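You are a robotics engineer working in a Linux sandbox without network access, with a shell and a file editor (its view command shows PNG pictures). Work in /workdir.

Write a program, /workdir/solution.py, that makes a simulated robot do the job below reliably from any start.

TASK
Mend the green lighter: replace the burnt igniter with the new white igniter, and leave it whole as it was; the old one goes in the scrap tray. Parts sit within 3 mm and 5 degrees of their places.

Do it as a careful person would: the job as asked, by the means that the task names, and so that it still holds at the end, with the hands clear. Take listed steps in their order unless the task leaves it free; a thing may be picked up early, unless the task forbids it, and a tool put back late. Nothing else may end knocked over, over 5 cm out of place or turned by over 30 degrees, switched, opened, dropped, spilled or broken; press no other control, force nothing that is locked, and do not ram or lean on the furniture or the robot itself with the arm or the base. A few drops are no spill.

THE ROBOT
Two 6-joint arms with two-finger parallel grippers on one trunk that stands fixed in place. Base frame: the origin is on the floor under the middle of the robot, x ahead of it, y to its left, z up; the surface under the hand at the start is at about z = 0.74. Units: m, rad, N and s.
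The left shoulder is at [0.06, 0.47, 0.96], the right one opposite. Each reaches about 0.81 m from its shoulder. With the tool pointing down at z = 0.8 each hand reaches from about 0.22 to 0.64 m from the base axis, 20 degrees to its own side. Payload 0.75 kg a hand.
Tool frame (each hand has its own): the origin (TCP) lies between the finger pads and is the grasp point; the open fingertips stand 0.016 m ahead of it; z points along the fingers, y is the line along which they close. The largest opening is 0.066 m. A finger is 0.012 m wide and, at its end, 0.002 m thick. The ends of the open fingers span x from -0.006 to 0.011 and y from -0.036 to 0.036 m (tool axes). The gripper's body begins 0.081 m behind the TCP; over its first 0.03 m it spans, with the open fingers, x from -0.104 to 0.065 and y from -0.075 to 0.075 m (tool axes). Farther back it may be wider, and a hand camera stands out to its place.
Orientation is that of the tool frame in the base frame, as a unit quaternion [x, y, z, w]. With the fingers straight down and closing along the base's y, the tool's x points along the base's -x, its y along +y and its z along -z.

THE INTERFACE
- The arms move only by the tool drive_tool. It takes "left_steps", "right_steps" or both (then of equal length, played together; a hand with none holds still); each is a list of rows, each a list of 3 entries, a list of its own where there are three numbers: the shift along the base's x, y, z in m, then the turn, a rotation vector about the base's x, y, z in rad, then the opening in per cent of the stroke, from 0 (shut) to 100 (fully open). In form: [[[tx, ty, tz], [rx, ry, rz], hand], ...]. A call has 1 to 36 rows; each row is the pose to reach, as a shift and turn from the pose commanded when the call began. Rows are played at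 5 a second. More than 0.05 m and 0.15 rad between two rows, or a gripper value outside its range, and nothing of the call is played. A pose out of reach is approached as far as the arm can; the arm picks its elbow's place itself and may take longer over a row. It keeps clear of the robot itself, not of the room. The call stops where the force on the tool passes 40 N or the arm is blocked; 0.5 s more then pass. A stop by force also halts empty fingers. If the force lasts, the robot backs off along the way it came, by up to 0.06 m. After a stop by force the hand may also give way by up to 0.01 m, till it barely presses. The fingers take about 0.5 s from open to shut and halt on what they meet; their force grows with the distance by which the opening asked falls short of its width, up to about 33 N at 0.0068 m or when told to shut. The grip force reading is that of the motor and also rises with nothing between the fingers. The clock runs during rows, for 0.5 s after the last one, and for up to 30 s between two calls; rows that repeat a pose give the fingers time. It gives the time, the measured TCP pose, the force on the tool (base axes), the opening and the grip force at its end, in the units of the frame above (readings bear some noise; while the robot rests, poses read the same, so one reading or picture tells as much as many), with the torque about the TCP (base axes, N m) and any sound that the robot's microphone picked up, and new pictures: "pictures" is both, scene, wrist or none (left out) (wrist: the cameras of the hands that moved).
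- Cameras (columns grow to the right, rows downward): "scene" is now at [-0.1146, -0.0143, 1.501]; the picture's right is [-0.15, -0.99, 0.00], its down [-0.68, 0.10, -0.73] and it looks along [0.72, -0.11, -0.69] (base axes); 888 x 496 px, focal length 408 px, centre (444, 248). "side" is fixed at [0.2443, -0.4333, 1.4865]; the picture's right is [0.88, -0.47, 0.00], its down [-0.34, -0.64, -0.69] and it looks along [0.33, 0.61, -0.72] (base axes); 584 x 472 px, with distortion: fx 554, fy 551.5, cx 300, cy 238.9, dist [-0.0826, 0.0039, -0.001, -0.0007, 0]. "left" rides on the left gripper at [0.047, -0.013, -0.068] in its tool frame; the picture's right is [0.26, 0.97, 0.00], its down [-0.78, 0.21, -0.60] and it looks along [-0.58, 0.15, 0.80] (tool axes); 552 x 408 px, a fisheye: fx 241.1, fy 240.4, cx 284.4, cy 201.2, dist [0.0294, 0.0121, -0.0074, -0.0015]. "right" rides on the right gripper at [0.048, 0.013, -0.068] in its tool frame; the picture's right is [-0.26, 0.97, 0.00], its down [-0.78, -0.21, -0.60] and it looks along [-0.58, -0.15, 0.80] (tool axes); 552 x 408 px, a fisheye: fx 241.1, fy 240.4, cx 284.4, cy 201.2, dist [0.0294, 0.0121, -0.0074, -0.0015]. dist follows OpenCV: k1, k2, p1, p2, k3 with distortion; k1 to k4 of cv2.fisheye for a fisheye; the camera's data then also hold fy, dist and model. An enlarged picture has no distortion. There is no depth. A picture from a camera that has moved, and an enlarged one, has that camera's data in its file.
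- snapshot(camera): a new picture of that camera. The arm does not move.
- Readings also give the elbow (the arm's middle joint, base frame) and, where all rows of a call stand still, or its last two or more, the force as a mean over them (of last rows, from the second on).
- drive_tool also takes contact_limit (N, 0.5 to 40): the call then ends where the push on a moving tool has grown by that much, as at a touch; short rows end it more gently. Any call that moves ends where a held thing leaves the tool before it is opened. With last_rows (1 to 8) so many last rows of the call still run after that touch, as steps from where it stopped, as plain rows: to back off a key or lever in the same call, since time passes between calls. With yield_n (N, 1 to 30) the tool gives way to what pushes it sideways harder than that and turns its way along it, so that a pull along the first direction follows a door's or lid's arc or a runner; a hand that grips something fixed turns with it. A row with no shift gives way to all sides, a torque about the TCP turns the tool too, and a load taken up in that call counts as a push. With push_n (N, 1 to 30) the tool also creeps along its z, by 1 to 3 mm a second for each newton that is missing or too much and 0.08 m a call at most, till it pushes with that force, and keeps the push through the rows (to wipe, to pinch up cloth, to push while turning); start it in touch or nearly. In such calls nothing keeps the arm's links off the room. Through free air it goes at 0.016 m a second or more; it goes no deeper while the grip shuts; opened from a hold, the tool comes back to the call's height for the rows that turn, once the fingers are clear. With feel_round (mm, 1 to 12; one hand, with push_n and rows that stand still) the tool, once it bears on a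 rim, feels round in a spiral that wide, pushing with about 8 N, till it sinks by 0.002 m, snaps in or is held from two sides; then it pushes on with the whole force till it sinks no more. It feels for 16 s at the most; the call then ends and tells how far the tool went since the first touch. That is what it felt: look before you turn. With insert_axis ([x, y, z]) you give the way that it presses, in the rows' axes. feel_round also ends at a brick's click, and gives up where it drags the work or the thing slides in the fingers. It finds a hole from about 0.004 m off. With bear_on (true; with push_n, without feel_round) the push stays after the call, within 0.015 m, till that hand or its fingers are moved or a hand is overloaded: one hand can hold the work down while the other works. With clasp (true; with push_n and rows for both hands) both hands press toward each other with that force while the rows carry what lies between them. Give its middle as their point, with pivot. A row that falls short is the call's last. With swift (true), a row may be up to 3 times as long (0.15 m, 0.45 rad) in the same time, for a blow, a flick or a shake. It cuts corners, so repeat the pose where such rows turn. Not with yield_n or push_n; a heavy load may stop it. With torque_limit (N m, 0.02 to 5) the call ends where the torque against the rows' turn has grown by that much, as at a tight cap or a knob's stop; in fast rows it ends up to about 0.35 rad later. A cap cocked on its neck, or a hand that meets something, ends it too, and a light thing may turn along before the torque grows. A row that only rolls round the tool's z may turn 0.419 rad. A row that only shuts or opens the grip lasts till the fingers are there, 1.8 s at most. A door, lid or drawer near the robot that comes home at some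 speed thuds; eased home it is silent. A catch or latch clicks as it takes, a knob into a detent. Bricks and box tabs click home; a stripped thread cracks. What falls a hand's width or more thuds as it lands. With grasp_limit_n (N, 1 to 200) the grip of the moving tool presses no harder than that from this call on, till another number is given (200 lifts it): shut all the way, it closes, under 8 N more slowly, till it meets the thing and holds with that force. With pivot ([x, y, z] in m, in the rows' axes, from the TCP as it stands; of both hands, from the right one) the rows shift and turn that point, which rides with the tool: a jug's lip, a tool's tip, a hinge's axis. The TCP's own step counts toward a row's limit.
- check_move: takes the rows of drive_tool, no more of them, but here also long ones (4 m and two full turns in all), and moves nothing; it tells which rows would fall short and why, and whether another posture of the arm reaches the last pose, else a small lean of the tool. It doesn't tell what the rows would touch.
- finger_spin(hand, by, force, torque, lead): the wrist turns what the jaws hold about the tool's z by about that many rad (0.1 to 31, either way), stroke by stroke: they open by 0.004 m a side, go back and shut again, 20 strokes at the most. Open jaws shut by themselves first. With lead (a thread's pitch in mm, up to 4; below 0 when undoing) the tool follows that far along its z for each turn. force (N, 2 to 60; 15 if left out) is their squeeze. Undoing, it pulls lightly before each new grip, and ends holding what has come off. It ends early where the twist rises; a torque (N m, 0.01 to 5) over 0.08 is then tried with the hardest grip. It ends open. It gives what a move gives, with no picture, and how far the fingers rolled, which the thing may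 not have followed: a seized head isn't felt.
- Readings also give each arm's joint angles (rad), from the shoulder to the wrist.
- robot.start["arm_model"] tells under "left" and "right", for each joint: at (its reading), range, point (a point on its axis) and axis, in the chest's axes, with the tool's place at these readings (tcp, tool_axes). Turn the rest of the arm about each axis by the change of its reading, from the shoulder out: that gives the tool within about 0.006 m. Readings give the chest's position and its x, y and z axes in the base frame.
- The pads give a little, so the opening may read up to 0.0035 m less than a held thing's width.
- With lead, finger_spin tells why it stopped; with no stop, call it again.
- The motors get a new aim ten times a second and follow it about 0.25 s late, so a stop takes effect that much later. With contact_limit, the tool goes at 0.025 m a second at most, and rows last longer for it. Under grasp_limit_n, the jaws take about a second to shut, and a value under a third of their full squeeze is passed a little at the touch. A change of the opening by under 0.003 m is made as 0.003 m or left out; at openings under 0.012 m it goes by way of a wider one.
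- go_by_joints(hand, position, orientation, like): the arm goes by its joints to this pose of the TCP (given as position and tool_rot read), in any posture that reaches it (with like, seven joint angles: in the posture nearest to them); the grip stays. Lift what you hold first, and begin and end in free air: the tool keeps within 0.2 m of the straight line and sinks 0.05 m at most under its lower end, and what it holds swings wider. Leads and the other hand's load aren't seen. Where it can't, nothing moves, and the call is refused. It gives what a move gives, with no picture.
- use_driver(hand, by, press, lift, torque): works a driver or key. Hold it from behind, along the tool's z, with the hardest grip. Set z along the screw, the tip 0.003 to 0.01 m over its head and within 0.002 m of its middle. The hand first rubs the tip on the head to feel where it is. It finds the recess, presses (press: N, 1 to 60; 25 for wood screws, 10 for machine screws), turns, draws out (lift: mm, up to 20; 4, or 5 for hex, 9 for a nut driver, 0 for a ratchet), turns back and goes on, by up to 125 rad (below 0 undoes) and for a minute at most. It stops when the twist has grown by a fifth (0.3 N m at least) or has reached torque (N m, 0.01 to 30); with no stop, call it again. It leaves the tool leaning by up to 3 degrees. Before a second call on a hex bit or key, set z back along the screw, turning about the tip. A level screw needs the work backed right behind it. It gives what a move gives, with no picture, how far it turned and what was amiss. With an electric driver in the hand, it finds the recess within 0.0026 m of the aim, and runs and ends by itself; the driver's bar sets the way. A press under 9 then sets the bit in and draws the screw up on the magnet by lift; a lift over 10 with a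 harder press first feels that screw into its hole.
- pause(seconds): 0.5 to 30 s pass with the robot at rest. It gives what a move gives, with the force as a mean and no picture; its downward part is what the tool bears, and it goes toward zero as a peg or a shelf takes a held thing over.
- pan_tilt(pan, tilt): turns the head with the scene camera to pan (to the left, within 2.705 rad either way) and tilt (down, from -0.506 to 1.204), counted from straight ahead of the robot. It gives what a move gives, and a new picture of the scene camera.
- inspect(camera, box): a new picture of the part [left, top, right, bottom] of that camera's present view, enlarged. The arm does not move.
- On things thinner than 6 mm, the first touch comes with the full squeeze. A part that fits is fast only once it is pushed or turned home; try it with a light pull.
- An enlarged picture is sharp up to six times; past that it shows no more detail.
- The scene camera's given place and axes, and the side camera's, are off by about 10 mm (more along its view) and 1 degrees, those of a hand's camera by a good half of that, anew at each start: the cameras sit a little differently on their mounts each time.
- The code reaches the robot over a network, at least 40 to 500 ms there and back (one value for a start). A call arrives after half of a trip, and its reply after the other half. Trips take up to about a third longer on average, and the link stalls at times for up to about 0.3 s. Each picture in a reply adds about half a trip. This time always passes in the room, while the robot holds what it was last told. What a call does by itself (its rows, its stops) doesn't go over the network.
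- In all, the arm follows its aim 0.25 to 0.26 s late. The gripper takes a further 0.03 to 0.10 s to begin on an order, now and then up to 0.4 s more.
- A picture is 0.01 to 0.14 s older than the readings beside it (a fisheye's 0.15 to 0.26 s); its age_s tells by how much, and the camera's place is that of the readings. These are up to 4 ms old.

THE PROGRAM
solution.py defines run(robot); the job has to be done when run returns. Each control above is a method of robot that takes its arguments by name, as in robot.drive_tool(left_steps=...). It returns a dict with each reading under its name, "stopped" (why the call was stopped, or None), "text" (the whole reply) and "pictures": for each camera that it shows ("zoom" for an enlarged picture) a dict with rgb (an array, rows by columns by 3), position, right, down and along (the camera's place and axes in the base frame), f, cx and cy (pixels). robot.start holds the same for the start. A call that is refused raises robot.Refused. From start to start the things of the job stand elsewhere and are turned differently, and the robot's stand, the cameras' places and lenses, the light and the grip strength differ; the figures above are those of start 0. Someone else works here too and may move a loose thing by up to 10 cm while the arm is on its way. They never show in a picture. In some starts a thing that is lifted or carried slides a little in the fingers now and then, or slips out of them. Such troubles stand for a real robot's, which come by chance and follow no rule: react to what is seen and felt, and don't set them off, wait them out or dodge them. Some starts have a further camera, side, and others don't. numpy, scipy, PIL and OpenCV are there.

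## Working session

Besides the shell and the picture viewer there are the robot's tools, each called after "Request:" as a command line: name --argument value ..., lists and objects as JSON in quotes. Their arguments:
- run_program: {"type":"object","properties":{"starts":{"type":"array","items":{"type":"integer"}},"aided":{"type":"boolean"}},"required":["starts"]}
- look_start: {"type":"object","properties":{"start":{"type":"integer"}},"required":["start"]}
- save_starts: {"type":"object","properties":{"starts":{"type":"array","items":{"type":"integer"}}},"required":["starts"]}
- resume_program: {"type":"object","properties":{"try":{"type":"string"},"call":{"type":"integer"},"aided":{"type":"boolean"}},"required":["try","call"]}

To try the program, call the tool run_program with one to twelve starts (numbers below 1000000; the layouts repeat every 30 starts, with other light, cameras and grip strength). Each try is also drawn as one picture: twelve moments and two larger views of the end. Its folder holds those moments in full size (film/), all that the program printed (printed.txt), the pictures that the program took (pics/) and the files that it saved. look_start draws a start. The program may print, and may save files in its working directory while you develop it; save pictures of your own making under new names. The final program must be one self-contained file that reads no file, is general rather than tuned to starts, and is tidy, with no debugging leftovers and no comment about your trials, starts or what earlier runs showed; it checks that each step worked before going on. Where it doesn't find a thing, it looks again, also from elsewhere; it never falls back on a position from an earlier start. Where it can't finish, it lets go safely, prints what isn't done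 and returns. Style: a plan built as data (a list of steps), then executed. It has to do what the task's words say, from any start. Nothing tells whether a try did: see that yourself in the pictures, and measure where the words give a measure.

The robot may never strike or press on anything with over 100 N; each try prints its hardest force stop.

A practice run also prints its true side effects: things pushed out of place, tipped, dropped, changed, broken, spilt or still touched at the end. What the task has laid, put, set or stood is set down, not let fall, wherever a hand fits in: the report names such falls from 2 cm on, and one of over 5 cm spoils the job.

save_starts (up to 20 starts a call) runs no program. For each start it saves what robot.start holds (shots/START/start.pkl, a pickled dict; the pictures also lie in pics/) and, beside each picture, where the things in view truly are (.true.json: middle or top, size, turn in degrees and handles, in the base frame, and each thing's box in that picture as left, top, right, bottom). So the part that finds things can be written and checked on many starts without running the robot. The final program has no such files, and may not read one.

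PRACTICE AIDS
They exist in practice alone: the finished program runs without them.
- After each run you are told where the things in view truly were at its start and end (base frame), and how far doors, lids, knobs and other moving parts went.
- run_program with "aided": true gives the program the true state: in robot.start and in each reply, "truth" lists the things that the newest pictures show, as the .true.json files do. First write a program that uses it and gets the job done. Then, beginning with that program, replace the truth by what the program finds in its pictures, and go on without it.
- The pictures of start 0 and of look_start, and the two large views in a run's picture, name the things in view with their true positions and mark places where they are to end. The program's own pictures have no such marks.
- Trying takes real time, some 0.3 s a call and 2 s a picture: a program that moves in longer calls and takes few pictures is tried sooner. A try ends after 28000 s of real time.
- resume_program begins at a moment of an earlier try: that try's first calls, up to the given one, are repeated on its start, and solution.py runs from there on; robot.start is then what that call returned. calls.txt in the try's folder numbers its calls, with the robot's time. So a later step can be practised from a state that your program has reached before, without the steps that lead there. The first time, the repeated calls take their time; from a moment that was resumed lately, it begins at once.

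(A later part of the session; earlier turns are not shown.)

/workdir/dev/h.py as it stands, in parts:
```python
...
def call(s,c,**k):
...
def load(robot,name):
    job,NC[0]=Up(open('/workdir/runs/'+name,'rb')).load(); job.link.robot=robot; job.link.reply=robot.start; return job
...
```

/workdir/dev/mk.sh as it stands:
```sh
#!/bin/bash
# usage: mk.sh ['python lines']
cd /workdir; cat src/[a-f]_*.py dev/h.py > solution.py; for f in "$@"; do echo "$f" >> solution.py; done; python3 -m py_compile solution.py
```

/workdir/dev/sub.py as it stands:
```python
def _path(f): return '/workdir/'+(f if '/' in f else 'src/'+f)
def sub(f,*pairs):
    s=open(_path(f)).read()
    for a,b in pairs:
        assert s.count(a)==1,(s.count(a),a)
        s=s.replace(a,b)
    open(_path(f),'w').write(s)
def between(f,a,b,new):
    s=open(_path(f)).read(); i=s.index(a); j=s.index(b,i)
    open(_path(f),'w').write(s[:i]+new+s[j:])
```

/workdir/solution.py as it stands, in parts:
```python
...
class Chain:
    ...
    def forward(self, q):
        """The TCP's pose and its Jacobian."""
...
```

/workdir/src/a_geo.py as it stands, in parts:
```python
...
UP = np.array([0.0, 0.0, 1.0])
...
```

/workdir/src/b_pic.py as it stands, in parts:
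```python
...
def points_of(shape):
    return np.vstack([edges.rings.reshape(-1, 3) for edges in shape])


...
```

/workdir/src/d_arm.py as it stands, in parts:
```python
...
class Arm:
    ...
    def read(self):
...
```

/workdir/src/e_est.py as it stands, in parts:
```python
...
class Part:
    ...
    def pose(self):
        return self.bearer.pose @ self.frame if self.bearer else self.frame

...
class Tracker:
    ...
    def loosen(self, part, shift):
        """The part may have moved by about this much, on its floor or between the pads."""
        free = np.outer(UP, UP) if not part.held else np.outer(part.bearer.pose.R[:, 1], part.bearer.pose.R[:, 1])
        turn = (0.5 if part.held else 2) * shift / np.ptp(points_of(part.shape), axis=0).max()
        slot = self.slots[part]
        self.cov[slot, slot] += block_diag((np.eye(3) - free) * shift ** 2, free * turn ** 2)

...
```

```bash
cd /workdir && python3 - <<'E'
exec(open('dev/sub.py').read())
between('e_est.py','    def loosen(self','    def _rows','''    def loosen(self, part, shift):
        """The part may have moved by about this much: on its floor, or mostly along the pads that hold it."""
        normal, play, twist = (part.bearer.pose.R[:, 1], 0.3, 0.5) if part.held else (UP, 0.0, 2.0)
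        across = np.outer(normal, normal)
        along = np.eye(3) - across
        turn = twist * shift / np.ptp(points_of(part.shape), axis=0).max()
        slot = self.slots[part]
        self.cov[slot, slot] += block_diag((along + play ** 2 * across) * shift ** 2,
                                           (across + play ** 2 * along) * turn ** 2)

''')
E
bash dev/mk.sh 'ATTEMPTS=4' && echo built
```

```text
built
```

Request:
run_program --starts '[3,5,6,7,8,9]' --aided true

```text
start 3: the program ran to its end; ended at 710 s after 478 calls; force stops 0; side effects: none; picture: runs/054_start3/film.png
truly, at the start (base frame, m): white igniter middle [0.485, 0.285, 0.757], turned -90.0 degrees; red trigger middle [0.574, 0.172, 0.764], turned -90.0 degrees; green case cover middle [0.572, 0.202, 0.771], turned -90.0 degrees; nose collar middle [0.565, 0.116, 0.764], turned 88.0 degrees; scrap tray top [0.485, -0.135, 0.755], turned -90.0 degrees; scrap tray middle [0.485, -0.135, 0.762], turned -90.0 degrees; gas lighter board middle [0.555, 0.12, 0.745], turned -90.0 degrees; green lighter middle [0.572, 0.146, 0.76], turned -90.0 degrees
truly, at the end (base frame, m): white igniter middle [0.579, 0.209, 0.766], turned -90.0 degrees; red trigger middle [0.575, 0.171, 0.764], turned -90.0 degrees; green case cover middle [0.573, 0.201, 0.771], turned -90.0 degrees; nose collar middle [0.566, 0.115, 0.764], turned 172.0 degrees; burnt igniter middle [0.489, -0.133, 0.761], turned -90.0 degrees; scrap tray top [0.485, -0.135, 0.755], turned -90.0 degrees; scrap tray middle [0.485, -0.135, 0.762], turned -90.0 degrees; green lighter middle [0.573, 0.145, 0.76], turned -90.0 degrees; gas lighter board middle [0.555, 0.12, 0.745], turned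 -90.0 degrees
TROUBLE 3 call 117 the cover doesn't come off
MENDED
0@0 1@12 2@40 f6 3@76 f20 f14 4@163 5@175 6@200 7@224 8@274 9@309 f12 10@402 f12 11@452 12@477 cpu 42

start 5: the program ran to its end; ended at 563 s after 379 calls; force stops 0; side effects: none; picture: runs/054_start5/film.png
truly, at the start (base frame, m): white igniter middle [0.485, 0.284, 0.757], turned -90.0 degrees; red trigger middle [0.575, 0.171, 0.764], turned -90.0 degrees; green case cover middle [0.572, 0.202, 0.771], turned -90.0 degrees; nose collar middle [0.565, 0.116, 0.764], turned 88.0 degrees; scrap tray top [0.485, -0.135, 0.755], turned -90.0 degrees; scrap tray middle [0.485, -0.135, 0.762], turned -90.0 degrees; gas lighter board middle [0.555, 0.12, 0.745], turned -90.0 degrees; green lighter middle [0.572, 0.146, 0.76], turned -90.0 degrees
truly, at the end (base frame, m): white igniter middle [0.579, 0.21, 0.766], turned -90.0 degrees; red trigger middle [0.575, 0.171, 0.764], turned -90.0 degrees; green case cover middle [0.573, 0.201, 0.771], turned -90.0 degrees; nose collar middle [0.565, 0.115, 0.764], turned 173.0 degrees; burnt igniter middle [0.488, -0.134, 0.761], turned -90.0 degrees; scrap tray top [0.485, -0.135, 0.755], turned -90.0 degrees; scrap tray middle [0.485, -0.135, 0.762], turned -90.0 degrees; green lighter middle [0.573, 0.145, 0.76], turned -91.0 degrees; gas lighter board middle [0.555, 0.12, 0.745], turned -90.0 degrees
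MENDED
0@0 1@12 2@36 f14 3@84 f14 4@123 5@135 6@161 7@185 8@228 9@261 f10 10@303 f12 11@353 12@378 cpu 37

start 6: the program ran to its end; ended at 481 s after 368 calls; force stops 0; side effects: none; picture: runs/054_start6/film.png
truly, at the start (base frame, m): white igniter middle [0.485, 0.284, 0.757], turned -90.0 degrees; red trigger middle [0.575, 0.171, 0.764], turned -90.0 degrees; green case cover middle [0.572, 0.202, 0.771], turned -90.0 degrees; nose collar middle [0.565, 0.116, 0.764], turned 88.0 degrees; scrap tray top [0.485, -0.135, 0.755], turned -90.0 degrees; scrap tray middle [0.485, -0.135, 0.762], turned -90.0 degrees; gas lighter board middle [0.555, 0.12, 0.745], turned -90.0 degrees; green lighter middle [0.572, 0.146, 0.76], turned -90.0 degrees
truly, at the end (base frame, m): white igniter middle [0.579, 0.208, 0.766], turned -90.0 degrees; red trigger middle [0.575, 0.169, 0.764], turned -90.0 degrees; green case cover middle [0.573, 0.2, 0.771], turned -90.0 degrees; nose collar middle [0.566, 0.114, 0.764], turned 180.0 degrees; burnt igniter middle [0.489, -0.134, 0.761], turned -90.0 degrees; scrap tray top [0.485, -0.135, 0.755], turned -90.0 degrees; scrap tray middle [0.485, -0.135, 0.762], turned -90.0 degrees; green lighter middle [0.573, 0.144, 0.76], turned -90.0 degrees; gas lighter board middle [0.555, 0.12, 0.745], turned -90.0 degrees
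MENDED
0@0 1@12 2@36 f14 3@84 f8 4@117 5@129 6@154 7@178 8@213 9@244 f10 10@284 f16 11@342 12@367 cpu 39

start 7: the program ran to its end; ended at 461 s after 279 calls; force stops 1, the hardest at 40 N; side effects: gl shell was pushed out of place; picture: runs/054_start7/film.png
truly, at the start (base frame, m): white igniter middle [0.485, 0.284, 0.757], turned -90.0 degrees; red trigger middle [0.575, 0.171, 0.764], turned -90.0 degrees; green case cover middle [0.572, 0.202, 0.771], turned -90.0 degrees; nose collar middle [0.565, 0.116, 0.764], turned 88.0 degrees; scrap tray top [0.485, -0.135, 0.755], turned -90.0 degrees; scrap tray middle [0.485, -0.135, 0.762], turned -90.0 degrees; gas lighter board middle [0.555, 0.12, 0.745], turned -90.0 degrees; green lighter middle [0.572, 0.146, 0.76], turned -90.0 degrees
truly, at the end (base frame, m): white igniter middle [0.485, 0.284, 0.757], turned -90.0 degrees; red trigger middle [0.37, 0.142, 0.753], turned -90.0 degrees; green case cover middle [0.367, 0.172, 0.76], turned -90.0 degrees; nose collar middle [0.359, 0.024, 0.752], turned -1.0 degrees; scrap tray top [0.485, -0.135, 0.755], turned -90.0 degrees; green lighter middle [0.368, 0.116, 0.749], turned -90.0 degrees; scrap tray middle [0.485, -0.135, 0.762], turned -90.0 degrees; gas lighter board middle [0.555, 0.12, 0.745], turned -90.0 degrees
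TROUBLE 3 call 119 the cover doesn't come off
TROUBLE 3 call 181 a move was stopped: stopped in row 2 (left hand): the held thing left the tool; the commanded pose is now the measured one
TROUBLE 3 call 230 a move was stopped: stopped in row 2 (left hand): the force on the tool passed its limit at 40 N (the readings are from after the stop); the commanded pose is n
TROUBLE 5 call 279 the right hand can't reach there
TROUBLE 5 call 279 the right hand can't reach there
TROUBLE 5 call 279 the right hand can't reach there
TROUBLE 5 call 279 the right hand can't reach there
NOT DONE 5
0@0 1@12 2@40 f8 3@78 f20 f18 4@243 5@268 cpu 33

start 8: the program ran to its end; ended at 411 s after 366 calls; force stops 0; side effects: none; picture: runs/054_start8/film.png
truly, at the start (base frame, m): white igniter middle [0.485, 0.284, 0.757], turned -90.0 degrees; red trigger middle [0.575, 0.171, 0.764], turned -90.0 degrees; green case cover middle [0.572, 0.202, 0.771], turned -90.0 degrees; nose collar middle [0.565, 0.116, 0.764], turned 88.0 degrees; scrap tray top [0.485, -0.135, 0.755], turned -90.0 degrees; scrap tray middle [0.485, -0.135, 0.762], turned -90.0 degrees; gas lighter board middle [0.555, 0.12, 0.745], turned -90.0 degrees; green lighter middle [0.572, 0.146, 0.76], turned -90.0 degrees
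truly, at the end (base frame, m): white igniter middle [0.579, 0.208, 0.766], turned -90.0 degrees; red trigger middle [0.575, 0.17, 0.764], turned -90.0 degrees; green case cover middle [0.573, 0.2, 0.771], turned -90.0 degrees; nose collar middle [0.566, 0.114, 0.764], turned 179.0 degrees; burnt igniter middle [0.483, -0.134, 0.761], turned -90.0 degrees; scrap tray top [0.485, -0.135, 0.755], turned -90.0 degrees; scrap tray middle [0.485, -0.135, 0.762], turned -90.0 degrees; green lighter middle [0.573, 0.144, 0.76], turned -90.0 degrees; gas lighter board middle [0.555, 0.12, 0.745], turned -90.0 degrees
TROUBLE 8 call 218 the trigger isn't where it should be
MENDED
0@0 1@12 2@37 f8 3@75 f12 4@112 5@123 6@148 7@180 8@213 9@254 f6 10@292 f10 11@340 12@365 cpu 37

start 9: the program ran to its end; ended at 613 s after 603 calls; force stops 0; side effects: gl shell was pushed out of place; picture: runs/054_start9/film.png
truly, at the start (base frame, m): white igniter middle [0.485, 0.285, 0.757], turned -90.0 degrees; red trigger middle [0.574, 0.172, 0.764], turned -90.0 degrees; green case cover middle [0.572, 0.202, 0.771], turned -90.0 degrees; nose collar middle [0.565, 0.116, 0.764], turned 88.0 degrees; scrap tray top [0.485, -0.135, 0.755], turned -90.0 degrees; scrap tray middle [0.485, -0.135, 0.762], turned -90.0 degrees; gas lighter board middle [0.555, 0.12, 0.745], turned -90.0 degrees; green lighter middle [0.572, 0.146, 0.76], turned -90.0 degrees
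truly, at the end (base frame, m): gas tank middle [0.383, 0.064, 0.752], turned -94.0 degrees; white igniter middle [0.392, 0.019, 0.755], turned -94.0 degrees; red trigger middle [0.363, -0.234, 0.747], turned -90.0 degrees; green case cover middle [0.364, 0.205, 0.746], turned -91.0 degrees; nose collar middle [0.364, -0.163, 0.752], turned 176.0 degrees; burnt igniter middle [0.489, -0.131, 0.761], turned -90.0 degrees; scrap tray top [0.485, -0.135, 0.755], turned -90.0 degrees; scrap tray middle [0.485, -0.135, 0.762], turned -90.0 degrees; green lighter middle [0.382, -0.045, 0.749], turned -94.0 degrees; gas lighter board middle [0.555, 0.12, 0.745], turned -90.0 degrees
TROUBLE 7 call 229 the new igniter doesn't lie in its seat
TROUBLE 8 call 339 the trigger doesn't go into its seat
TROUBLE 8 call 421 the trigger doesn't go into its seat
TROUBLE 8 call 509 the trigger doesn't go into its seat
TROUBLE 8 call 595 the trigger doesn't go into its seat
NOT DONE 8
0@0 1@12 2@36 f14 3@92 f14 4@135 5@147 6@172 7@196 8@259 cpu 52
```

```bash
cd /workdir && sed -n '/=== 3 /,/=== 4 /p' runs/054_start7/log.txt | grep -v 'fit\[.*board' | cut -c1-175 | awk 'NR>18' | head -150
```

```text
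    fit[47] #95 L lighter r4 ok 0.83 n153 chi1 d[-0.0 -0.2 -0.4 0.1 0.1 -0.2] tipd[-0.1 -0.2 0.3] [364.4 -45.7 740.1][0.0 -0.0 -2.6]
  #96 t170 L n2 tip[366.9 -22.7 770.6] F[3 -2 3] w66.1  e[-8 2 14 44 -28 -41] miss [0.0 1.1 0.5 0.1 0.1 -0.0] 
  #97 t172 L n2 tip[366.7 -23.1 761.4] F[3 -2 3] w66.1  e[-3 4 9 48 -22 -51] miss [-0.2 0.8 0.3 0.1 -0.0 0.4] 
  #98 t173 L n2 tip[366.7 -23.8 756.8] F[-4 3 4] w66.1  e[-8 2 0 43 -21 -43] miss [-0.2 0.1 -0.3 -0.1 -0.0 0.0] 
    fit[49] #99 L lighter r4 ok 0.76 n139 chi0 d[-0.5 0.2 -0.1 0.1 0.0 0.3] tipd[-0.0 -0.2 0.1] [363.6 -45.8 740.1][0.0 -0.0 -2.3]
  #100 t176 L n5 tip[367.3 -24.4 757.1] F[-8 9 3] w49.8  e[-8 1 1 42 -21 -43]
  #101 t177 R n2 tip[352.9 -92.7 743.2] F[4 2 18] w9.9  e[-12 65 0 58 11 -85]
  #102 t179 L n2 tip[367.4 -24.6 757.0] F[1 0 -11] w49.8  e[-6 -54 -4 45 -21 -44]
  #103 t180 R n2 tip[352.7 -93.0 743.1] F[2 1 21] w9.9  e[-12 72 4 61 9 -91]
  #104 t182 L n2 tip[367.1 -24.7 757.6] F[-3 2 -16] w49.8  e[-7 -59 -6 49 -23 -50]
  #105 t183 R n2 tip[352.2 -93.2 743.0] F[0 2 23] w9.9  e[-13 79 7 67 8 -98]
  #106 t184 L n2 tip[367.1 -25.0 758.4] F[-3 2 -17] w49.8  e[-8 -64 -8 51 -25 -51]
  #107 t186 R n2 tip[352.3 -93.4 742.8] F[4 4 25] w9.9  e[-12 85 10 63 9 -95]
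  #108 t187 L n2 tip[367.3 -25.5 759.4] F[-2 0 -17] w49.8  e[-8 -68 -10 51 -27 -48]
  #109 t189 R n2 tip[352.2 -94.3 742.0] F[3 2 25] w9.9  e[-12 91 12 67 10 -102]
  #110 t190 L n2 tip[367.6 -26.2 760.4] F[-6 2 -19] w49.8  e[-9 -73 -10 56 -26 -50]
  #111 t191 R n2 tip[352.3 -94.8 741.7] F[5 3 30] w9.5  e[-11 93 12 67 11 -96]
  #112 t193 L n2 tip[368.8 -27.2 762.8] F[1 -5 -18] w49.8  e[-8 -79 -6 54 -34 -39]
  #113 t194 R n2 tip[352.7 -95.1 741.7] F[4 3 31] w9.5  e[-10 93 12 65 11 -95]
  #114 t196 L n2 tip[368.9 -27.2 763.1] F[1 -3 -20] w49.8  e[-8 -84 -9 56 -33 -39]
  #115 t197 R n2 tip[352.7 -95.2 741.7] F[3 2 33] w9.5  e[-10 94 12 65 11 -95]
  #116 t199 L n2 tip[369.4 -27.7 763.7] F[5 -5 -21] w49.8  e[-8 -89 -11 56 -32 -35]
  #117 t200 R n2 tip[353.1 -95.5 741.9] F[4 1 31] w9.5  e[-8 94 12 65 10 -95]
  #118 t201 L n2 tip[370.6 -28.8 766.2] F[-1 4 -18] w49.8  e[-7 -94 -7 60 -38 -33]
  #119 t203 L n3 tip[370.5 -29.1 766.4] F[-2 7 -1] w49.8  e[-7 -20 8 61 -38 -32]
   TRUTH white ign [485 284 757] y-90 t0 | red trigg [369 -33 764] y-95 t6 | green cas [368 -3 773] y-95 t6 | nose coll [347 -171 753] y85 t96 | scrap tra [485 -135 762] y-90 
   force 20
!!! TROUBLE the cover doesn't come off
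  #120 t205 R n3 tip[354.1 -98.6 742.0] F[1 1 0] w8.4  e[-10 17 -7 82 2 -97]
  #121 t207 R n5 tip[353.1 -98.1 742.2] F[3 2 1] w20.1  e[-10 17 -7 76 -2 -81]
  #122 t208 R n2 tip[352.5 -98.2 753.4] F[7 6 -7] w20.1  e[-13 -2 -5 79 9 -93] miss [-0.6 -0.1 -0.7 0.0 -0.2 -0.1] touch
  #123 t210 R n3 tip[351.4 -97.3 793.6] F[-2 -1 -6] w20.1  e[-19 -2 -13 77 -8 -90] miss [-1.7 0.8 0.6 0.1 0.3 0.3] 
  #124 t212 L n5 tip[370.9 -33.7 769.3] F[-4 4 0] w61.9  e[-9 -20 12 46 -27 -48]
  #125 t213 L n2 tip[372.3 -34.6 783.7] F[4 -3 -5] w61.9  e[-8 -43 12 47 -28 -45] miss [1.5 -0.9 2.4 0.0 -0.1 -0.1] touch
  #126 t215 L n2 tip[372.4 -34.2 795.7] F[8 -12 -4] w61.9  e[-8 -40 17 44 -20 -47] miss [1.5 -0.6 2.7 -0.2 -0.1 0.3] 
=== 3 pry the cover off (call 126)
  #127 t219 L n17 tip[335.7 336.1 909.3] F[8 -3 -2] w61.9  e[-17 -15 18 33 -1 -49] miss [5.7 -3.9 9.3 -0.6 -2.6 0.3] 
  #128 t221 R n5 tip[363.6 -15.3 848.5] F[-8 -9 1] w65.7  e[-10 22 -16 48 -6 -53] miss [-3.0 1.2 -4.6 0.4 0.8 1.1] 
    seek lighter 0.97 [366.1 -55.0 740.0][0.0 0.0 -3.8]
    fit[52] #129 R lighter r4 ok 0.99 n183 chi0 d[-0.1 0.7 0.6 0.1 -0.1 -0.4] tipd[0.3 -0.3 -0.6] [366.2 -54.8 740.0][0.0 -0.0 -4.2]
  #130 t225 R n5 tip[358.2 -99.2 798.9] F[7 8 -4] w29.6  e[-18 -6 7 92 -17 -104] miss [2.0 -1.0 2.9 -0.7 -0.2 -0.6] 
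    fit[53] #131 R lighter r4 ok 0.99 n83 chi0 d[-0.2 -1.1 -0.5 -0.0 -0.0 0.1] tipd[0.3 0.4 0.4] [366.2 -55.4 740.0][0.0 -0.0 -4.2]
  #132 t227 R n3 tip[358.1 -99.7 772.4] F[0 1 3] w29.6  e[-17 29 3 94 -5 -110] miss [2.3 -0.8 0.3 0.1 -0.5 -0.5] 
    fit[55] #133 R lighter r4 ok 1.00 n64 chi1 d[-0.2 1.0 0.7 0.0 -0.0 -0.1] tipd[-0.0 -0.3 -0.7] [365.6 -54.8 740.0][0.0 -0.0 -4.3]
  #134 t230 R n2 tip[357.4 -98.8 759.9] F[-6 -7 3] w29.6  e[-9 32 -11 99 -4 -108] miss [1.9 -0.6 0.9 -0.0 -0.5 0.1] 
  #135 t231 R n2 tip[356.2 -98.7 750.8] F[-4 -5 5] w29.6  e[-9 33 -11 108 -7 -118] miss [0.6 -0.6 0.8 -0.2 -0.2 0.0] 
  #136 t232 R n2 tip[356.4 -97.6 746.9] F[-2 -3 3] w29.6  e[-11 33 -10 105 -3 -115] miss [0.8 0.5 0.9 0.1 -0.3 0.0] 
    fit[57] #137 R lighter r4 ok 1.00 n51 chi1 d[-0.1 -1.4 -0.3 -0.0 -0.0 -0.1] tipd[0.1 0.3 0.3] [365.6 -55.9 740.0][0.0 -0.0 -4.4]
  #138 t235 R n2 tip[355.4 -99.6 758.5] F[6 7 -6] w29.6  e[-16 -3 2 96 -5 -107] miss [-0.7 -0.4 -0.6 0.0 0.2 -0.0] 
  #139 t236 R n2 tip[355.5 -99.5 748.4] F[-4 -5 4] w29.6  e[-11 29 -11 106 -4 -120] miss [-0.6 -0.3 -1.6 -0.2 0.1 -0.1] 
  #140 t238 R n2 tip[356.1 -99.2 746.3] F[-4 -4 3] w29.6  e[-17 31 -8 111 -9 -121] miss [0.0 0.0 0.2 -0.1 0.0 0.2] 
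    fit[59] #141 R lighter r4 ok 0.98 n47 chi0 d[0.1 0.1 -0.0 -0.0 -0.0 0.2] tipd[-0.0 0.0 0.0] [366.3 -55.7 740.0][-0.0 -0.0 -4.2]
  #142 t240 R n5 tip[357.4 -98.4 746.4] F[-4 -3 5] w9.9  e[-13 29 -7 91 -7 -103]
  #143 t242 R n2 tip[357.1 -98.7 744.6] F[4 2 19] w9.9  e[-16 50 16 101 -4 -121]
  #144 t246 L n17 tip[368.8 -25.4 787.3] F[-8 11 1] w65.7  e[-3 -4 8 34 -17 -30] miss [-1.0 8.5 -19.7 2.0 1.3 -0.6] 
    fit[61] #145 L lighter r4 ok 0.98 n180 chi4 d[3.3 -0.0 -0.2 0.3 -0.2 -0.7] tipd[-2.0 -0.4 0.0] [367.6 -56.4 740.0][0.0 -0.0 -4.7]
  #146 t249 L n2 tip[372.6 -32.8 782.8] F[-8 10 3] w65.7  e[-1 -6 15 45 -37 -41] miss [0.0 1.8 -0.2 0.6 0.3 -0.0] 
    fit[63] #147 L lighter r4 ok 0.95 n174 chi1 d[0.0 0.2 -0.3 0.2 0.1 0.0] tipd[-0.1 -0.2 0.2] [368.9 -56.5 740.0][0.0 -0.0 -5.0]
  #148 t251 L n2 tip[372.6 -34.0 770.7] F[2 -2 4] w65.7  e[0 -1 18 38 -28 -37] miss [0.1 0.8 0.7 -0.1 0.1 0.2] 
  #149 t252 L n2 tip[373.8 -34.4 761.7] F[-5 6 4] w65.7  e[0 0 4 38 -21 -35] miss [1.3 0.4 0.7 -0.2 -0.2 0.2] 
  #150 t254 L n2 tip[371.7 -33.6 755.0] F[-7 10 2] w65.7  e[-2 -3 3 43 -20 -42] miss [-0.8 1.2 -2.0 0.3 0.1 0.2] 
    fit[65] #151 L lighter r4 ok 0.89 n163 chi3 d[-0.3 0.1 -0.8 0.4 0.1 -0.0] tipd[-0.1 -0.5 0.7] [368.5 -57.1 740.0][0.0 -0.0 -5.1]
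  #152 t256 L n2 tip[372.8 -35.8 771.8] F[0 0 -4] w65.7  e[-3 -42 4 37 -17 -39] miss [0.4 -0.6 1.7 -0.2 -0.2 0.3] 
  #153 t257 L n2 tip[371.8 -35.9 761.5] F[-5 5 3] w65.7  e[-8 0 5 39 -23 -39] miss [-0.7 -0.7 0.4 -0.1 -0.0 -0.0] 
  #154 t259 L n2 tip[373.1 -36.1 758.4] F[-1 1 3] w65.7  e[-6 1 5 32 -21 -32] miss [0.6 -0.8 1.4 -0.4 -0.1 -0.1] 
    fit[67] #155 L lighter r4 ok 0.96 n177 chi1 d[-0.0 -0.2 -0.2 0.2 0.1 -0.1] tipd[-0.1 -0.2 0.1] [368.6 -57.4 740.0][0.1 -0.0 -5.3]
  #156 t261 L n2 tip[372.0 -36.3 769.7] F[-1 1 -5] w65.7  e[-2 -46 8 33 -20 -34] miss [-0.3 -0.6 -0.4 -0.1 0.1 0.1] 
  #157 t262 L n2 tip[370.6 -35.2 762.0] F[2 -2 3] w65.7  e[-3 6 7 38 -18 -36] miss [-1.7 0.5 1.0 -0.0 -0.1 -0.1] 
  #158 t264 L n2 tip[370.2 -34.2 754.9] F[-8 9 2] w65.7  e[-8 3 -4 36 -22 -39] miss [-2.1 1.5 -2.1 0.3 0.4 0.1] 
    fit[69] #159 L lighter r4 ok 0.95 n174 chi1 d[-0.6 0.0 -0.3 0.2 0.1 -0.1] tipd[-0.1 -0.2 0.2] [367.8 -57.7 740.0][0.1 -0.0 -5.4]
  #160 t266 L n2 tip[373.0 -35.5 769.6] F[0 -1 -5] w65.7  e[-6 -43 4 34 -19 -34] miss [1.1 0.5 -0.5 0.0 0.1 0.1] 
  #161 t267 L n2 tip[371.4 -34.0 756.8] F[-1 2 3] w65.7  e[-1 -2 7 37 -17 -34] miss [-0.5 2.0 -4.2 0.3 0.1 -0.0] 
  #162 t269 L n2 tip[372.8 -35.8 754.9] F[-10 10 2] w65.7  e[0 -5 6 40 -22 -36] miss [0.8 0.2 -2.2 0.2 0.0 0.1] 
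    fit[71] #163 L lighter r4 ok 0.98 n181 chi1 d[0.4 -0.1 -0.2 0.1 0.0 -0.0] tipd[-0.1 -0.2 0.1] [368.5 -58.1 740.0][0.1 -0.0 -5.5]
  #164 t272 L n5 tip[372.1 -36.8 755.0] F[-6 8 3] w49.8  e[-1 -7 9 38 -23 -34]
  #165 t273 R n2 tip[357.3 -101.2 744.6] F[3 2 20] w9.9  e[-14 61 13 84 5 -107]
  #166 t275 L n2 tip[373.0 -36.9 755.7] F[-10 13 -14] w49.8  e[-4 -56 -2 42 -24 -29]
  #167 t276 R n2 tip[357.7 -101.4 744.9] F[3 2 23] w9.9  e[-14 69 15 88 7 -115]
  #168 t277 L n2 tip[373.5 -37.8 757.7] F[0 0 -14] w49.8  e[-4 -63 5 47 -36 -31]
  #169 t279 R n2 tip[357.8 -102.0 744.6] F[8 5 24] w9.9  e[-11 74 16 73 7 -99]
  #170 t280 L n2 tip[373.3 -38.3 757.9] F[-5 7 -15] w49.8  e[-6 -69 3 52 -34 -36]
  #171 t282 R n2 tip[357.1 -102.8 743.8] F[4 4 25] w9.9  e[-11 81 17 71 9 -97]
  #172 t283 L n2 tip[373.0 -39.2 758.8] F[2 -4 -16] w49.8  e[-8 -74 1 53 -34 -40]
  #173 t285 R n2 tip[356.7 -103.9 742.9] F[8 3 26] w9.9  e[-11 86 18 75 9 -105]
  #174 t286 L n2 tip[372.7 -40.2 759.4] F[0 -2 -16] w49.8  e[-10 -79 -3 54 -31 -38]
  #175 t287 R n2 tip[356.4 -105.0 741.8] F[9 6 26] w9.5  e[-11 89 15 75 14 -105]
  #176 t289 L n2 tip[372.4 -41.4 761.5] F[4 -5 -19] w49.8  e[-10 -83 -1 52 -37 -40]
  #177 t290 R n2 tip[356.5 -105.6 741.5] F[8 3 30] w9.5  e[-10 89 14 75 16 -108]
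  #178 t292 L n2 tip[372.7 -41.5 761.6] F[-1 0 -21] w49.8  e[-10 -89 -4 52 -35 -36]
  #179 t293 R n2 tip[356.4 -105.8 741.5] F[6 3 30] w9.5  e[-10 90 13 74 17 -108]
  #180 t294 L n2 tip[372.9 -42.0 762.1] F[-6 6 -22] w49.8  e[-10 -95 -5 52 -36 -36]
  #181 t296 R n2 tip[357.1 -106.3 741.6] F[2 1 0] w7.6 stopped in row 2 (left hand): the held thing left the tool; the commanded pose is now the measured one
   TRUTH white ign [485 284 757] y-90 t0 | red trigg [372 -43 756] y-96 t6 | green cas [373 -12 762] y-96 t6 | nose coll [349 -172 755] y-168 t89 | scrap tra [485 -135 762] y-
!!! TROUBLE a move was stopped: stopped in row 2 (left hand): the held thing left the tool; the commanded pose is now the measured one
  #182 t298 R n5 tip[357.2 -106.1 741.7] F[-2 -1 1] w19.8  e[0 0 0 -2 1 2]
  #183 t300 R n2 tip[354.2 -101.4 746.8] F[4 3 -6] w19.8  e[1 -28 6 10 -1 -12] miss [-3.0 4.7 -6.8 1.3 0.5 1.0] touch
  #184 t302 R n3 tip[355.5 -97.4 787.8] F[-1 -1 -6] w19.8  e[1 -30 -2 3 4 -2] miss [-1.7 8.7 -5.2 2.0 0.4 1.5] 
  #185 t304 L n5 tip[383.8 -55.1 799.4] F[3 -4 1] w12.2  e[1 0 -2 -4 1 5]
  #186 t305 L n3 tip[384.4 -62.5 823.7] F[6 -7 -3] w12.2  e[1 -33 7 -2 -6 -3] miss [0.6 -7.4 12.2 -2.4 -0.4 -0.4] touch
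  #187 t307 L n2 tip[383.3 -61.1 823.3] F[4 -6 -4] w12.2  e[0 -32 7 -4 1 3] miss [-0.5 -6.0 3.8 -1.9 -0.1 -0.6] 
=== 3 pry the cover off (call 187)
  #188 t311 L n18 tip[330.6 338.5 917.0] F[8 -3 -2] w12.2  e[-1 2 22 -12 -26 -13] miss [0.6 -1.5 17.0 -1.1 -1.5 0.6] 
  #189 t313 R n5 tip[379.6 -33.0 850.0] F[-7 -8 0] w65.7  e[2 0 -3 2 5 1] miss [5.2 -3.9 -3.1 -0.1 0.1 -0.6] 
    seek lighter 0.97 [367.3 -61.7 740.0][0.0 0.0 -6.3]
    fit[74] #190 R lighter r4 ok 0.99 n183 chi0 d[-0.4 0.4 -0.1 0.1 -0.1 0.3] tipd[0.1 0.0 0.0] [366.9 -61.4 740.0][0.0 -0.0 -6.0]
  #191 t317 R n5 tip[354.2 -104.6 798.3] F[8 7 -3] w29.6  e[-3 -26 10 2 -7 -4] miss [-1.4 -0.1 2.3 0.1 0.4 -0.0] 
    fit[75] #192 R lighter r4 ok 0.99 n82 chi0 d[0.4 -0.7 -0.2 -0.0 -0.0 -0.1] tipd[-0.0 0.3 0.2] [367.3 -61.9 740.0][0.0 -0.0 -6.1]
  #193 t319 R n3 tip[355.9 -105.6 773.5] F[0 1 4] w29.6  e[-2 9 6 1 -3 -6] miss [0.5 -0.6 1.5 0.1 -0.1 -0.3] 
    fit[77] #194 R lighter r4 ok 1.00 n66 chi0 d[-0.1 -0.0 -0.0 -0.0 -0.0 0.2] tipd[0.0 0.0 0.0] [366.8 -61.9 740.0][0.0 -0.0 -5.9]
  #195 t322 R n2 tip[356.1 -105.9 759.4] F[-6 -6 4] w29.6  e[3 11 -7 12 -2 -18] miss [0.5 -1.0 0.4 -0.2 -0.1 -0.2] 
  #196 t323 R n2 tip[354.5 -103.6 750.3] F[-5 -5 4] w29.6  e[1 10 -4 3 -8 -2] miss [-1.1 1.4 0.3 0.1 0.0 0.6] 
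  #197 t324 R n2 tip[355.8 -105.6 746.0] F[2 3 3] w29.6  e[-4 12 5 11 -1 -14] miss [0.2 -0.6 -0.0 -0.1 -0.2 -0.2] 
    fit[79] #198 R lighter r4 ok 1.00 n47 chi0 d[0.3 0.1 0.1 0.0 -0.0 0.0] tipd[-0.0 0.0 -0.1] [367.2 -61.9 740.0][0.0 -0.0 -5.9]
  #199 t327 R n5 tip[355.8 -107.0 745.5] F[-2 -1 5] w9.9  e[1 11 3 -1 -5 4]
  #200 t329 R n2 tip[355.5 -107.6 744.0] F[5 5 13] w9.9  e[-3 31 18 7 -1 -15]
  #201 t333 L n17 tip[369.4 -34.1 785.9] F[-8 10 2] w66.1  e[1 22 -13 4 2 -5] miss [-2.0 6.1 -21.1 1.6 -0.3 -0.3] 
    fit[81] #202 L lighter r4 ok 0.99 n183 chi5 d[0.2 -3.6 0.6 0.0 -0.2 -1.3] tipd[-0.1 1.9 -0.6] [367.4 -63.6 740.0][0.0 -0.0 -6.9]
  #203 t336 L n2 tip[372.8 -40.8 781.9] F[-10 11 2] w66.1  e[-3 21 -14 9 3 -5] miss [0.6 1.1 -1.1 0.1 -0.0 -0.1] 
    fit[83] #204 L lighter r4 ok 0.99 n183 chi1 d[0.1 -0.3 -0.3 0.2 -0.0 0.0] tipd[-0.0 -0.1 0.2] [367.9 -64.1 740.0][0.0 -0.0 -7.0]
  #205 t338 L n2 tip[372.5 -41.5 769.2] F[-6 7 2] w66.1  e[4 20 -13 7 -5 -3] miss [0.4 1.0 -0.8 0.1 0.2 -0.0] 
  #206 t339 L n2 tip[373.1 -44.2 762.2] F[-1 1 3] w66.1  e[4 20 -9 3 -1 0] miss [1.0 -1.7 1.2 -0.4 -0.1 -0.0] 
  #207 t340 L n2 tip[371.8 -42.3 755.2] F[0 -1 3] w66.1  e[3 17 0 0 -3 1] miss [-0.3 0.2 -1.8 0.1 0.2 0.0] 
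    fit[85] #208 L lighter r4 ok 0.99 n182 chi2 d[-0.1 0.5 -0.5 0.2 -0.0 0.0] tipd[0.0 -0.3 0.4] [367.5 -64.0 740.0][0.0 -0.0 -7.0]
  #209 t343 L n2 tip[370.5 -39.6 763.8] F[0 0 -5] w66.1  e[5 -29 -2 -1 -2 -1] miss [-1.6 2.6 -6.2 0.6 0.7 0.2] 
  #210 t344 L n2 tip[371.8 -43.2 762.8] F[2 -2 3] w66.1  e[3 22 -2 0 -2 -1] miss [-0.2 -1.0 1.8 -0.3 0.0 -0.0] 
  #211 t346 L n2 tip[372.5 -41.2 755.7] F[-3 4 2] w66.1  e[4 21 -6 2 1 -2] miss [0.4 1.0 -1.4 0.1 -0.2 -0.0] 
    fit[87] #212 L lighter r4 ok 0.99 n183 chi1 d[-0.1 -0.3 -0.3 0.1 -0.0 -0.0] tipd[-0.0 -0.2 0.3] [367.4 -64.3 740.0][0.0 -0.0 -7.2]
  #213 t349 L n5 tip[371.6 -41.2 755.4] F[-2 4 4] w49.8  e[3 21 -6 4 0 -2]
  #214 t350 R n2 tip[354.5 -110.2 743.7] F[3 3 18] w9.9  e[-2 42 15 4 3 -12]
  #215 t352 L n3 tip[372.2 -41.4 756.5] F[-7 8 -13] w49.8  e[1 -41 -15 7 -4 -2]
  #216 t353 R n2 tip[354.9 -110.2 744.1] F[1 0 23] w9.9  e[-1 49 18 -3 3 -8]
  #217 t354 L n2 tip[372.6 -41.6 757.3] F[-5 5 -16] w49.8  e[0 -46 -15 12 -6 -2]
  #218 t356 R n2 tip[355.0 -110.3 744.2] F[6 3 24] w9.9  e[0 56 20 -5 4 -10]
  #219 t357 L n2 tip[373.1 -42.5 759.5] F[-7 9 -14] w49.8  e[1 -52 -11 12 -13 0]
  #220 t359 R n2 tip[355.2 -111.6 743.3] F[5 3 23] w9.9  e[1 62 20 -7 9 -14]
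  #221 t360 L n2 tip[373.1 -43.8 761.5] F[-3 4 -14] w49.8  e[-1 -56 -11 15 -14 -3]
  #222 t362 R n2 tip[355.2 -112.3 742.9] F[5 4 25] w9.9  e[2 68 23 -3 8 -12]
  #223 t363 L n2 tip[373.3 -44.7 762.3] F[-4 5 -17] w49.8  e[-2 -61 -13 17 -13 -3]
  #224 t364 R n2 tip[355.2 -113.0 742.2] F[7 4 26] w9.5  e[4 69 22 -14 9 -3]
  #225 t366 L n2 tip[374.1 -46.5 764.9] F[0 1 -13] w49.8  e[-1 -66 -12 9 -12 3]
  #226 t367 R n2 tip[355.7 -114.0 741.4] F[7 2 30] w8.4  e[6 69 19 -19 13 7]
  #227 t369 L n2 tip[375.0 -47.1 766.8] F[8 -9 -16] w49.8  e[-1 -71 -12 9 -13 11]
  #228 t370 R n2 tip[355.8 -114.1 741.5] F[6 3 29] w8.0  e[6 69 18 -22 14 7]
  #229 t371 L n2 tip[375.0 -47.1 767.3] F[-4 6 -20] w49.8  e[-1 -75 -15 13 -13 11]
  #230 t373 L n2 tip[369.8 -44.0 767.9] F[-7 10 0] w50.2 stops so far: 1, the hardest at 40 N stopped in row 2 (left hand): the force on the tool passed its limit at 40 N (the
   TRUTH white ign [485 284 757] y-90 t0 | red trigg [369 -47 767] y-96 t7 | green cas [370 -17 776] y-96 t7 | nose coll [347 -174 752] y-8 t90 | scrap tra [485 -135 762] y-90
   force 18
!!! TROUBLE a move was stopped: stopped in row 2 (left hand): the force on the tool passed its limit at 40 N (the readings are from after the stop); the commanded pose is now 
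  #231 t375 R n5 tip[355.4 -113.1 741.8] F[-3 0 1] w19.8 stops so far: 1, the hardest at 40 N e[2 -1 2 12 -2 -19]
  #232 t376 R n2 tip[356.8 -112.7 754.6] F[5 5 -6] w19.8 stops so far: 1, the hardest at 40 N e[3 -24 9 2 0 -10] miss [1.4 0.4 0.8 0.1 -0.1 -0.4] touch
```

```bash
cd /workdir && for s in 3 5 6 8 9; do echo "## $s"; sed -n '/=== 3 /,/=== 4 /p' runs/054_start$s/log.txt | grep -v 'fit\[\|miss\|seek' | cut -c1-150 | grep -v ' R n2' ; done
```

```text
## 3
=== 3 pry the cover off (call 76)
  #88 t149 R n5 tip[357.3 -86.5 745.3] F[-2 -3 4] w9.7  e[-16 34 -19 73 2 -88]
  #98 t164 L n5 tip[368.5 -21.4 756.6] F[-4 5 5] w50.2  e[-9 3 -4 38 -22 -38]
  #100 t167 L n2 tip[368.4 -21.6 756.7] F[-6 5 -14] w50.2  e[-8 -46 -9 46 -25 -43]
  #102 t170 L n2 tip[368.6 -21.8 757.1] F[-3 2 -13] w50.2  e[-9 -51 -10 50 -27 -46]
  #104 t172 L n2 tip[368.8 -22.0 757.6] F[-4 2 -14] w50.2  e[-9 -56 -13 53 -27 -46]
  #106 t175 L n2 tip[369.1 -22.6 758.6] F[-7 7 -16] w50.2  e[-10 -62 -13 53 -29 -45]
  #108 t178 L n2 tip[369.3 -23.3 759.8] F[-3 2 -18] w50.2  e[-10 -66 -14 53 -30 -42]
  #110 t180 L n2 tip[369.8 -23.7 760.6] F[-2 2 -20] w50.2  e[-10 -72 -14 55 -31 -43]
  #112 t183 L n2 tip[369.8 -24.2 761.0] F[-3 3 -20] w50.2  e[-11 -77 -17 57 -31 -40]
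  #114 t186 L n2 tip[370.2 -24.3 761.5] F[-2 2 -21] w50.2  e[-11 -82 -19 57 -30 -39]
  #116 t188 L n2 tip[371.8 -25.4 763.3] F[2 -1 -18] w50.2  e[-9 -88 -17 57 -31 -27]
  #117 t190 L n3 tip[371.9 -25.3 762.7] F[3 -1 1] w50.2  e[-6 -13 -5 50 -24 -23]
   TRUTH white ign [485 285 757] y-90 t0 | red trigg [368 -23 761] y-94 t5 | green cas [368 7 769] y-94 t5 | nose coll [349 -156 752] y-5 t90 | scrap 
   force 20
!!! TROUBLE the cover doesn't come off
  #118 t191 R n3 tip[356.9 -93.8 742.0] F[-1 0 1] w9.2  e[-10 21 -14 71 4 -82]
  #119 t194 R n5 tip[356.4 -93.9 742.0] F[1 1 0] w21.1  e[-10 21 -14 71 2 -82]
  #122 t199 L n5 tip[371.7 -27.6 763.3] F[-1 2 -2] w62.1  e[-9 -13 -7 46 -12 -44]
=== 3 pry the cover off (call 124)
  #136 t221 R n5 tip[359.2 -93.1 745.9] F[-4 -2 3] w9.7  e[-13 32 -14 79 -5 -87]
  #146 t236 L n5 tip[372.3 -28.4 755.7] F[0 2 5] w50.2  e[-6 6 -6 37 -15 -37]
  #148 t239 L n2 tip[372.9 -29.0 756.2] F[-8 10 -12] w50.2  e[-10 -42 -22 44 -15 -35]
  #150 t242 L n2 tip[373.5 -29.2 756.8] F[-8 10 -13] w50.2  e[-10 -48 -22 47 -18 -35]
  #152 t244 L n2 tip[374.1 -30.3 759.1] F[-6 7 -12] w50.2  e[-10 -54 -16 49 -27 -35]
  #154 t247 L n2 tip[374.3 -31.0 759.7] F[-4 4 -14] w50.2  e[-11 -60 -16 51 -27 -35]
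  #156 t250 L n2 tip[373.8 -32.7 760.8] F[-2 2 -17] w50.2  e[-14 -65 -18 52 -25 -35]
  #158 t252 L n2 tip[381.8 -43.5 786.8] F[-2 2 -5] w50.2 heard: pop e[-13 -39 -1 42 -21 -44]
  #160 t255 R n3 tip[356.4 -100.1 741.9] F[2 2 -2] w9.7  e[-14 17 -10 81 4 -96]
  #161 t257 R n5 tip[353.2 -99.6 742.0] F[1 3 0] w29.2  e[-18 19 -12 83 -2 -98]
   TRUTH white ign [485 285 757] y-90 t0 | red trigg [368 -32 753] y-94 t0 | green cas [370 2 796] y-94 t5 | nose coll [351 -148 752] y-5 t90 | scrap 
   force 14
=== 4 put the cover aside (call 163)
## 5
=== 3 pry the cover off (call 84)
  #96 t157 R n5 tip[355.2 -86.4 746.0] F[-6 -5 4] w9.7  e[-12 29 -9 85 -3 -94]
  #106 t172 L n5 tip[367.6 -23.1 757.8] F[-2 5 4] w49.8  e[-6 5 1 44 -22 -43]
  #108 t174 L n2 tip[367.5 -23.2 758.1] F[-6 5 -13] w49.8  e[-12 -50 -8 57 -25 -52]
  #110 t177 L n2 tip[368.1 -23.4 758.6] F[-1 -1 -16] w49.8  e[-12 -55 -10 60 -25 -51]
  #112 t179 L n2 tip[368.3 -23.9 760.0] F[-3 2 -16] w49.8  e[-11 -60 -10 55 -29 -43]
  #114 t182 L n2 tip[368.1 -25.3 761.0] F[-2 -1 -17] w49.8  e[-12 -66 -12 52 -28 -43]
  #116 t185 L n2 tip[367.6 -26.1 761.8] F[-4 2 -18] w49.8  e[-15 -70 -13 62 -28 -51]
  #118 t187 L n2 tip[378.2 -34.8 788.9] F[-2 0 -4] w49.8 heard: pop e[-8 -40 -1 49 -25 -49]
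  #120 t190 R n3 tip[353.0 -92.8 742.1] F[1 1 0] w9.5  e[-11 12 -6 82 5 -94]
  #121 t192 R n5 tip[351.1 -92.4 742.3] F[2 2 0] w29.5  e[-13 13 -7 78 1 -89]
   TRUTH white ign [485 284 757] y-90 t0 | red trigg [368 -25 753] y-93 t0 | green cas [371 9 797] y-93 t3 | nose coll [353 -166 752] y-4 t90 | scrap 
   force 14
=== 4 put the cover aside (call 123)
## 6
=== 3 pry the cover off (call 84)
  #96 t140 R n5 tip[355.0 -87.7 746.0] F[-1 -1 2] w9.9  e[-17 28 -11 81 -1 -92]
  #106 t152 L n5 tip[366.2 -21.3 756.0] F[-9 10 4] w50.0  e[-7 -1 9 45 -34 -44]
  #108 t155 L n2 tip[366.4 -21.6 756.3] F[2 -2 -10] w50.0  e[-5 -59 3 45 -33 -39]
  #110 t157 L n2 tip[366.4 -21.7 756.5] F[3 -5 -16] w50.0  e[-6 -63 0 50 -33 -42]
  #112 t159 L n2 tip[371.4 -28.0 773.0] F[0 0 -5] w50.0  e[-4 -47 7 42 -34 -47]
  #114 t162 R n3 tip[352.3 -91.7 744.3] F[0 2 -1] w9.9  e[-17 10 -4 81 -2 -102]
  #115 t164 R n5 tip[352.3 -92.5 744.2] F[0 2 -2] w29.6  e[-16 10 -4 87 -5 -102]
   TRUTH white ign [485 284 757] y-90 t0 | red trigg [365 -24 753] y-93 t0 | green cas [365 7 798] y-93 t2 | nose coll [347 -174 752] y-1 t90 | scrap 
   force 8
=== 4 put the cover aside (call 117)
## 8
=== 3 pry the cover off (call 75)
  #87 t111 R n5 tip[350.2 -88.2 745.7] F[-1 -2 4] w9.6  e[-13 33 -13 92 3 -102]
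  #97 t122 L n5 tip[360.4 -21.2 757.1] F[-7 8 4] w50.2  e[-10 8 -6 43 -20 -41]
  #99 t123 L n2 tip[360.3 -21.6 757.5] F[-3 2 -12] w50.2  e[-9 -43 -11 46 -22 -42]
  #101 t126 L n2 tip[360.1 -22.1 758.2] F[-7 6 -14] w50.2  e[-11 -49 -10 50 -27 -45]
  #103 t128 L n2 tip[360.3 -22.1 758.8] F[-4 4 -15] w50.2  e[-10 -54 -12 49 -29 -45]
  #105 t130 L n2 tip[360.1 -23.6 759.7] F[-1 -3 -15] w50.2  e[-12 -59 -15 49 -25 -42]
  #107 t132 L n2 tip[368.8 -31.8 780.5] F[-2 1 -6] w50.2  e[-8 -41 3 47 -27 -47]
  #109 t134 R n3 tip[346.1 -95.0 743.0] F[5 5 -1] w9.6  e[-13 14 -5 85 -1 -94]
  #110 t136 R n5 tip[346.0 -94.7 743.0] F[2 1 0] w29.8  e[-13 14 -5 80 0 -87]
   TRUTH white ign [485 284 757] y-90 t0 | red trigg [360 -23 753] y-92 t0 | green cas [363 11 793] y-93 t3 | nose coll [346 -165 752] y-1 t90 | scrap
   force 12
=== 4 put the cover aside (call 112)
## 9
=== 3 pry the cover off (call 92)
  #104 t128 R n5 tip[354.2 -83.8 746.3] F[-5 -4 3] w9.6  e[-10 28 -12 86 -1 -94]
  #118 t142 L n5 tip[367.1 -17.8 756.4] F[-6 8 6] w50.0  e[-10 4 -5 41 -18 -39]
  #120 t144 L n2 tip[367.2 -18.0 756.7] F[-4 6 -13] w50.0  e[-5 -51 -11 39 -18 -36]
  #122 t146 L n2 tip[367.0 -18.2 756.7] F[-3 4 -15] w50.0  e[-8 -56 -13 48 -18 -43]
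  #124 t148 L n2 tip[367.3 -18.5 757.3] F[-2 3 -16] w50.0  e[-8 -61 -15 50 -19 -41]
  #126 t150 L n2 tip[366.9 -19.4 757.9] F[-1 -1 -18] w50.0  e[-9 -67 -17 48 -18 -41]
  #128 t152 L n2 tip[366.8 -20.0 758.9] F[-2 1 -18] w50.0  e[-10 -71 -19 48 -18 -39]
  #130 t154 L n2 tip[374.8 -30.1 785.5] F[1 -2 -6] w50.0  e[-8 -41 -6 40 -18 -39]
  #132 t156 R n3 tip[350.7 -89.8 742.7] F[5 5 -4] w9.6  e[-11 7 -3 69 5 -77]
  #133 t158 R n5 tip[345.8 -89.6 742.8] F[1 3 -1] w29.6  e[-18 10 -5 82 -7 -91]
   TRUTH white ign [485 285 757] y-90 t0 | red trigg [357 -22 753] y-92 t0 | green cas [360 11 795] y-94 t3 | nose coll [340 -165 752] y174 t90 | scra
   force 14
=== 4 put the cover aside (call 135)
```

```bash
cd /workdir && cat > dev/x1.py <<'E'
def run(robot):
    job=load(robot,'045_start3/state3.pkl'); l=job.link; l.last=None; L,R=job.arms
    for a,e in ((L,[-6,18,-10,20,3,-14]),(R,[2,48,-8,-2,6,-1])):
        a.read(); a.command=a.q+np.array(e)/1000; a.opening=0; a.anchor=None
    def show(t):
        l.call('pause',seconds=1.5)
        r=l.reply
        tau=L.chain.forward(L.q)[1].T@np.r_[r['left_contact_force'],r['left_moment']]
        print(t,'L',np.round(L.pose.p*1e3,1),np.round(r['left_contact_force'],1),'tau',tau[:3],np.round((L.command-L.q)*1e3,1)[:3])
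    base=L.command
    for d in [(0,0,0),(0,15,0),(0,30,0),(0,45,0),(0,45,5),(0,45,10),(0,45,15),(0,45,20),(0,45,10),(0,45,0),(0,45,-8),(0,30,0),(10,30,5),(20,30,5),(0,30,5),(-10,30,5),(0,15,5),(0,0,5),(0,-15,5),(0,-30,5),(0,-45,5),(0,-60,5)]:
        L.play([base+np.r_[d,0,0,0]/1000],rest=1); show(d)
E
cat src/[a-f]_*.py dev/h.py dev/x1.py > solution.py && python3 -m py_compile solution.py && echo ok
```

```text
ok
```

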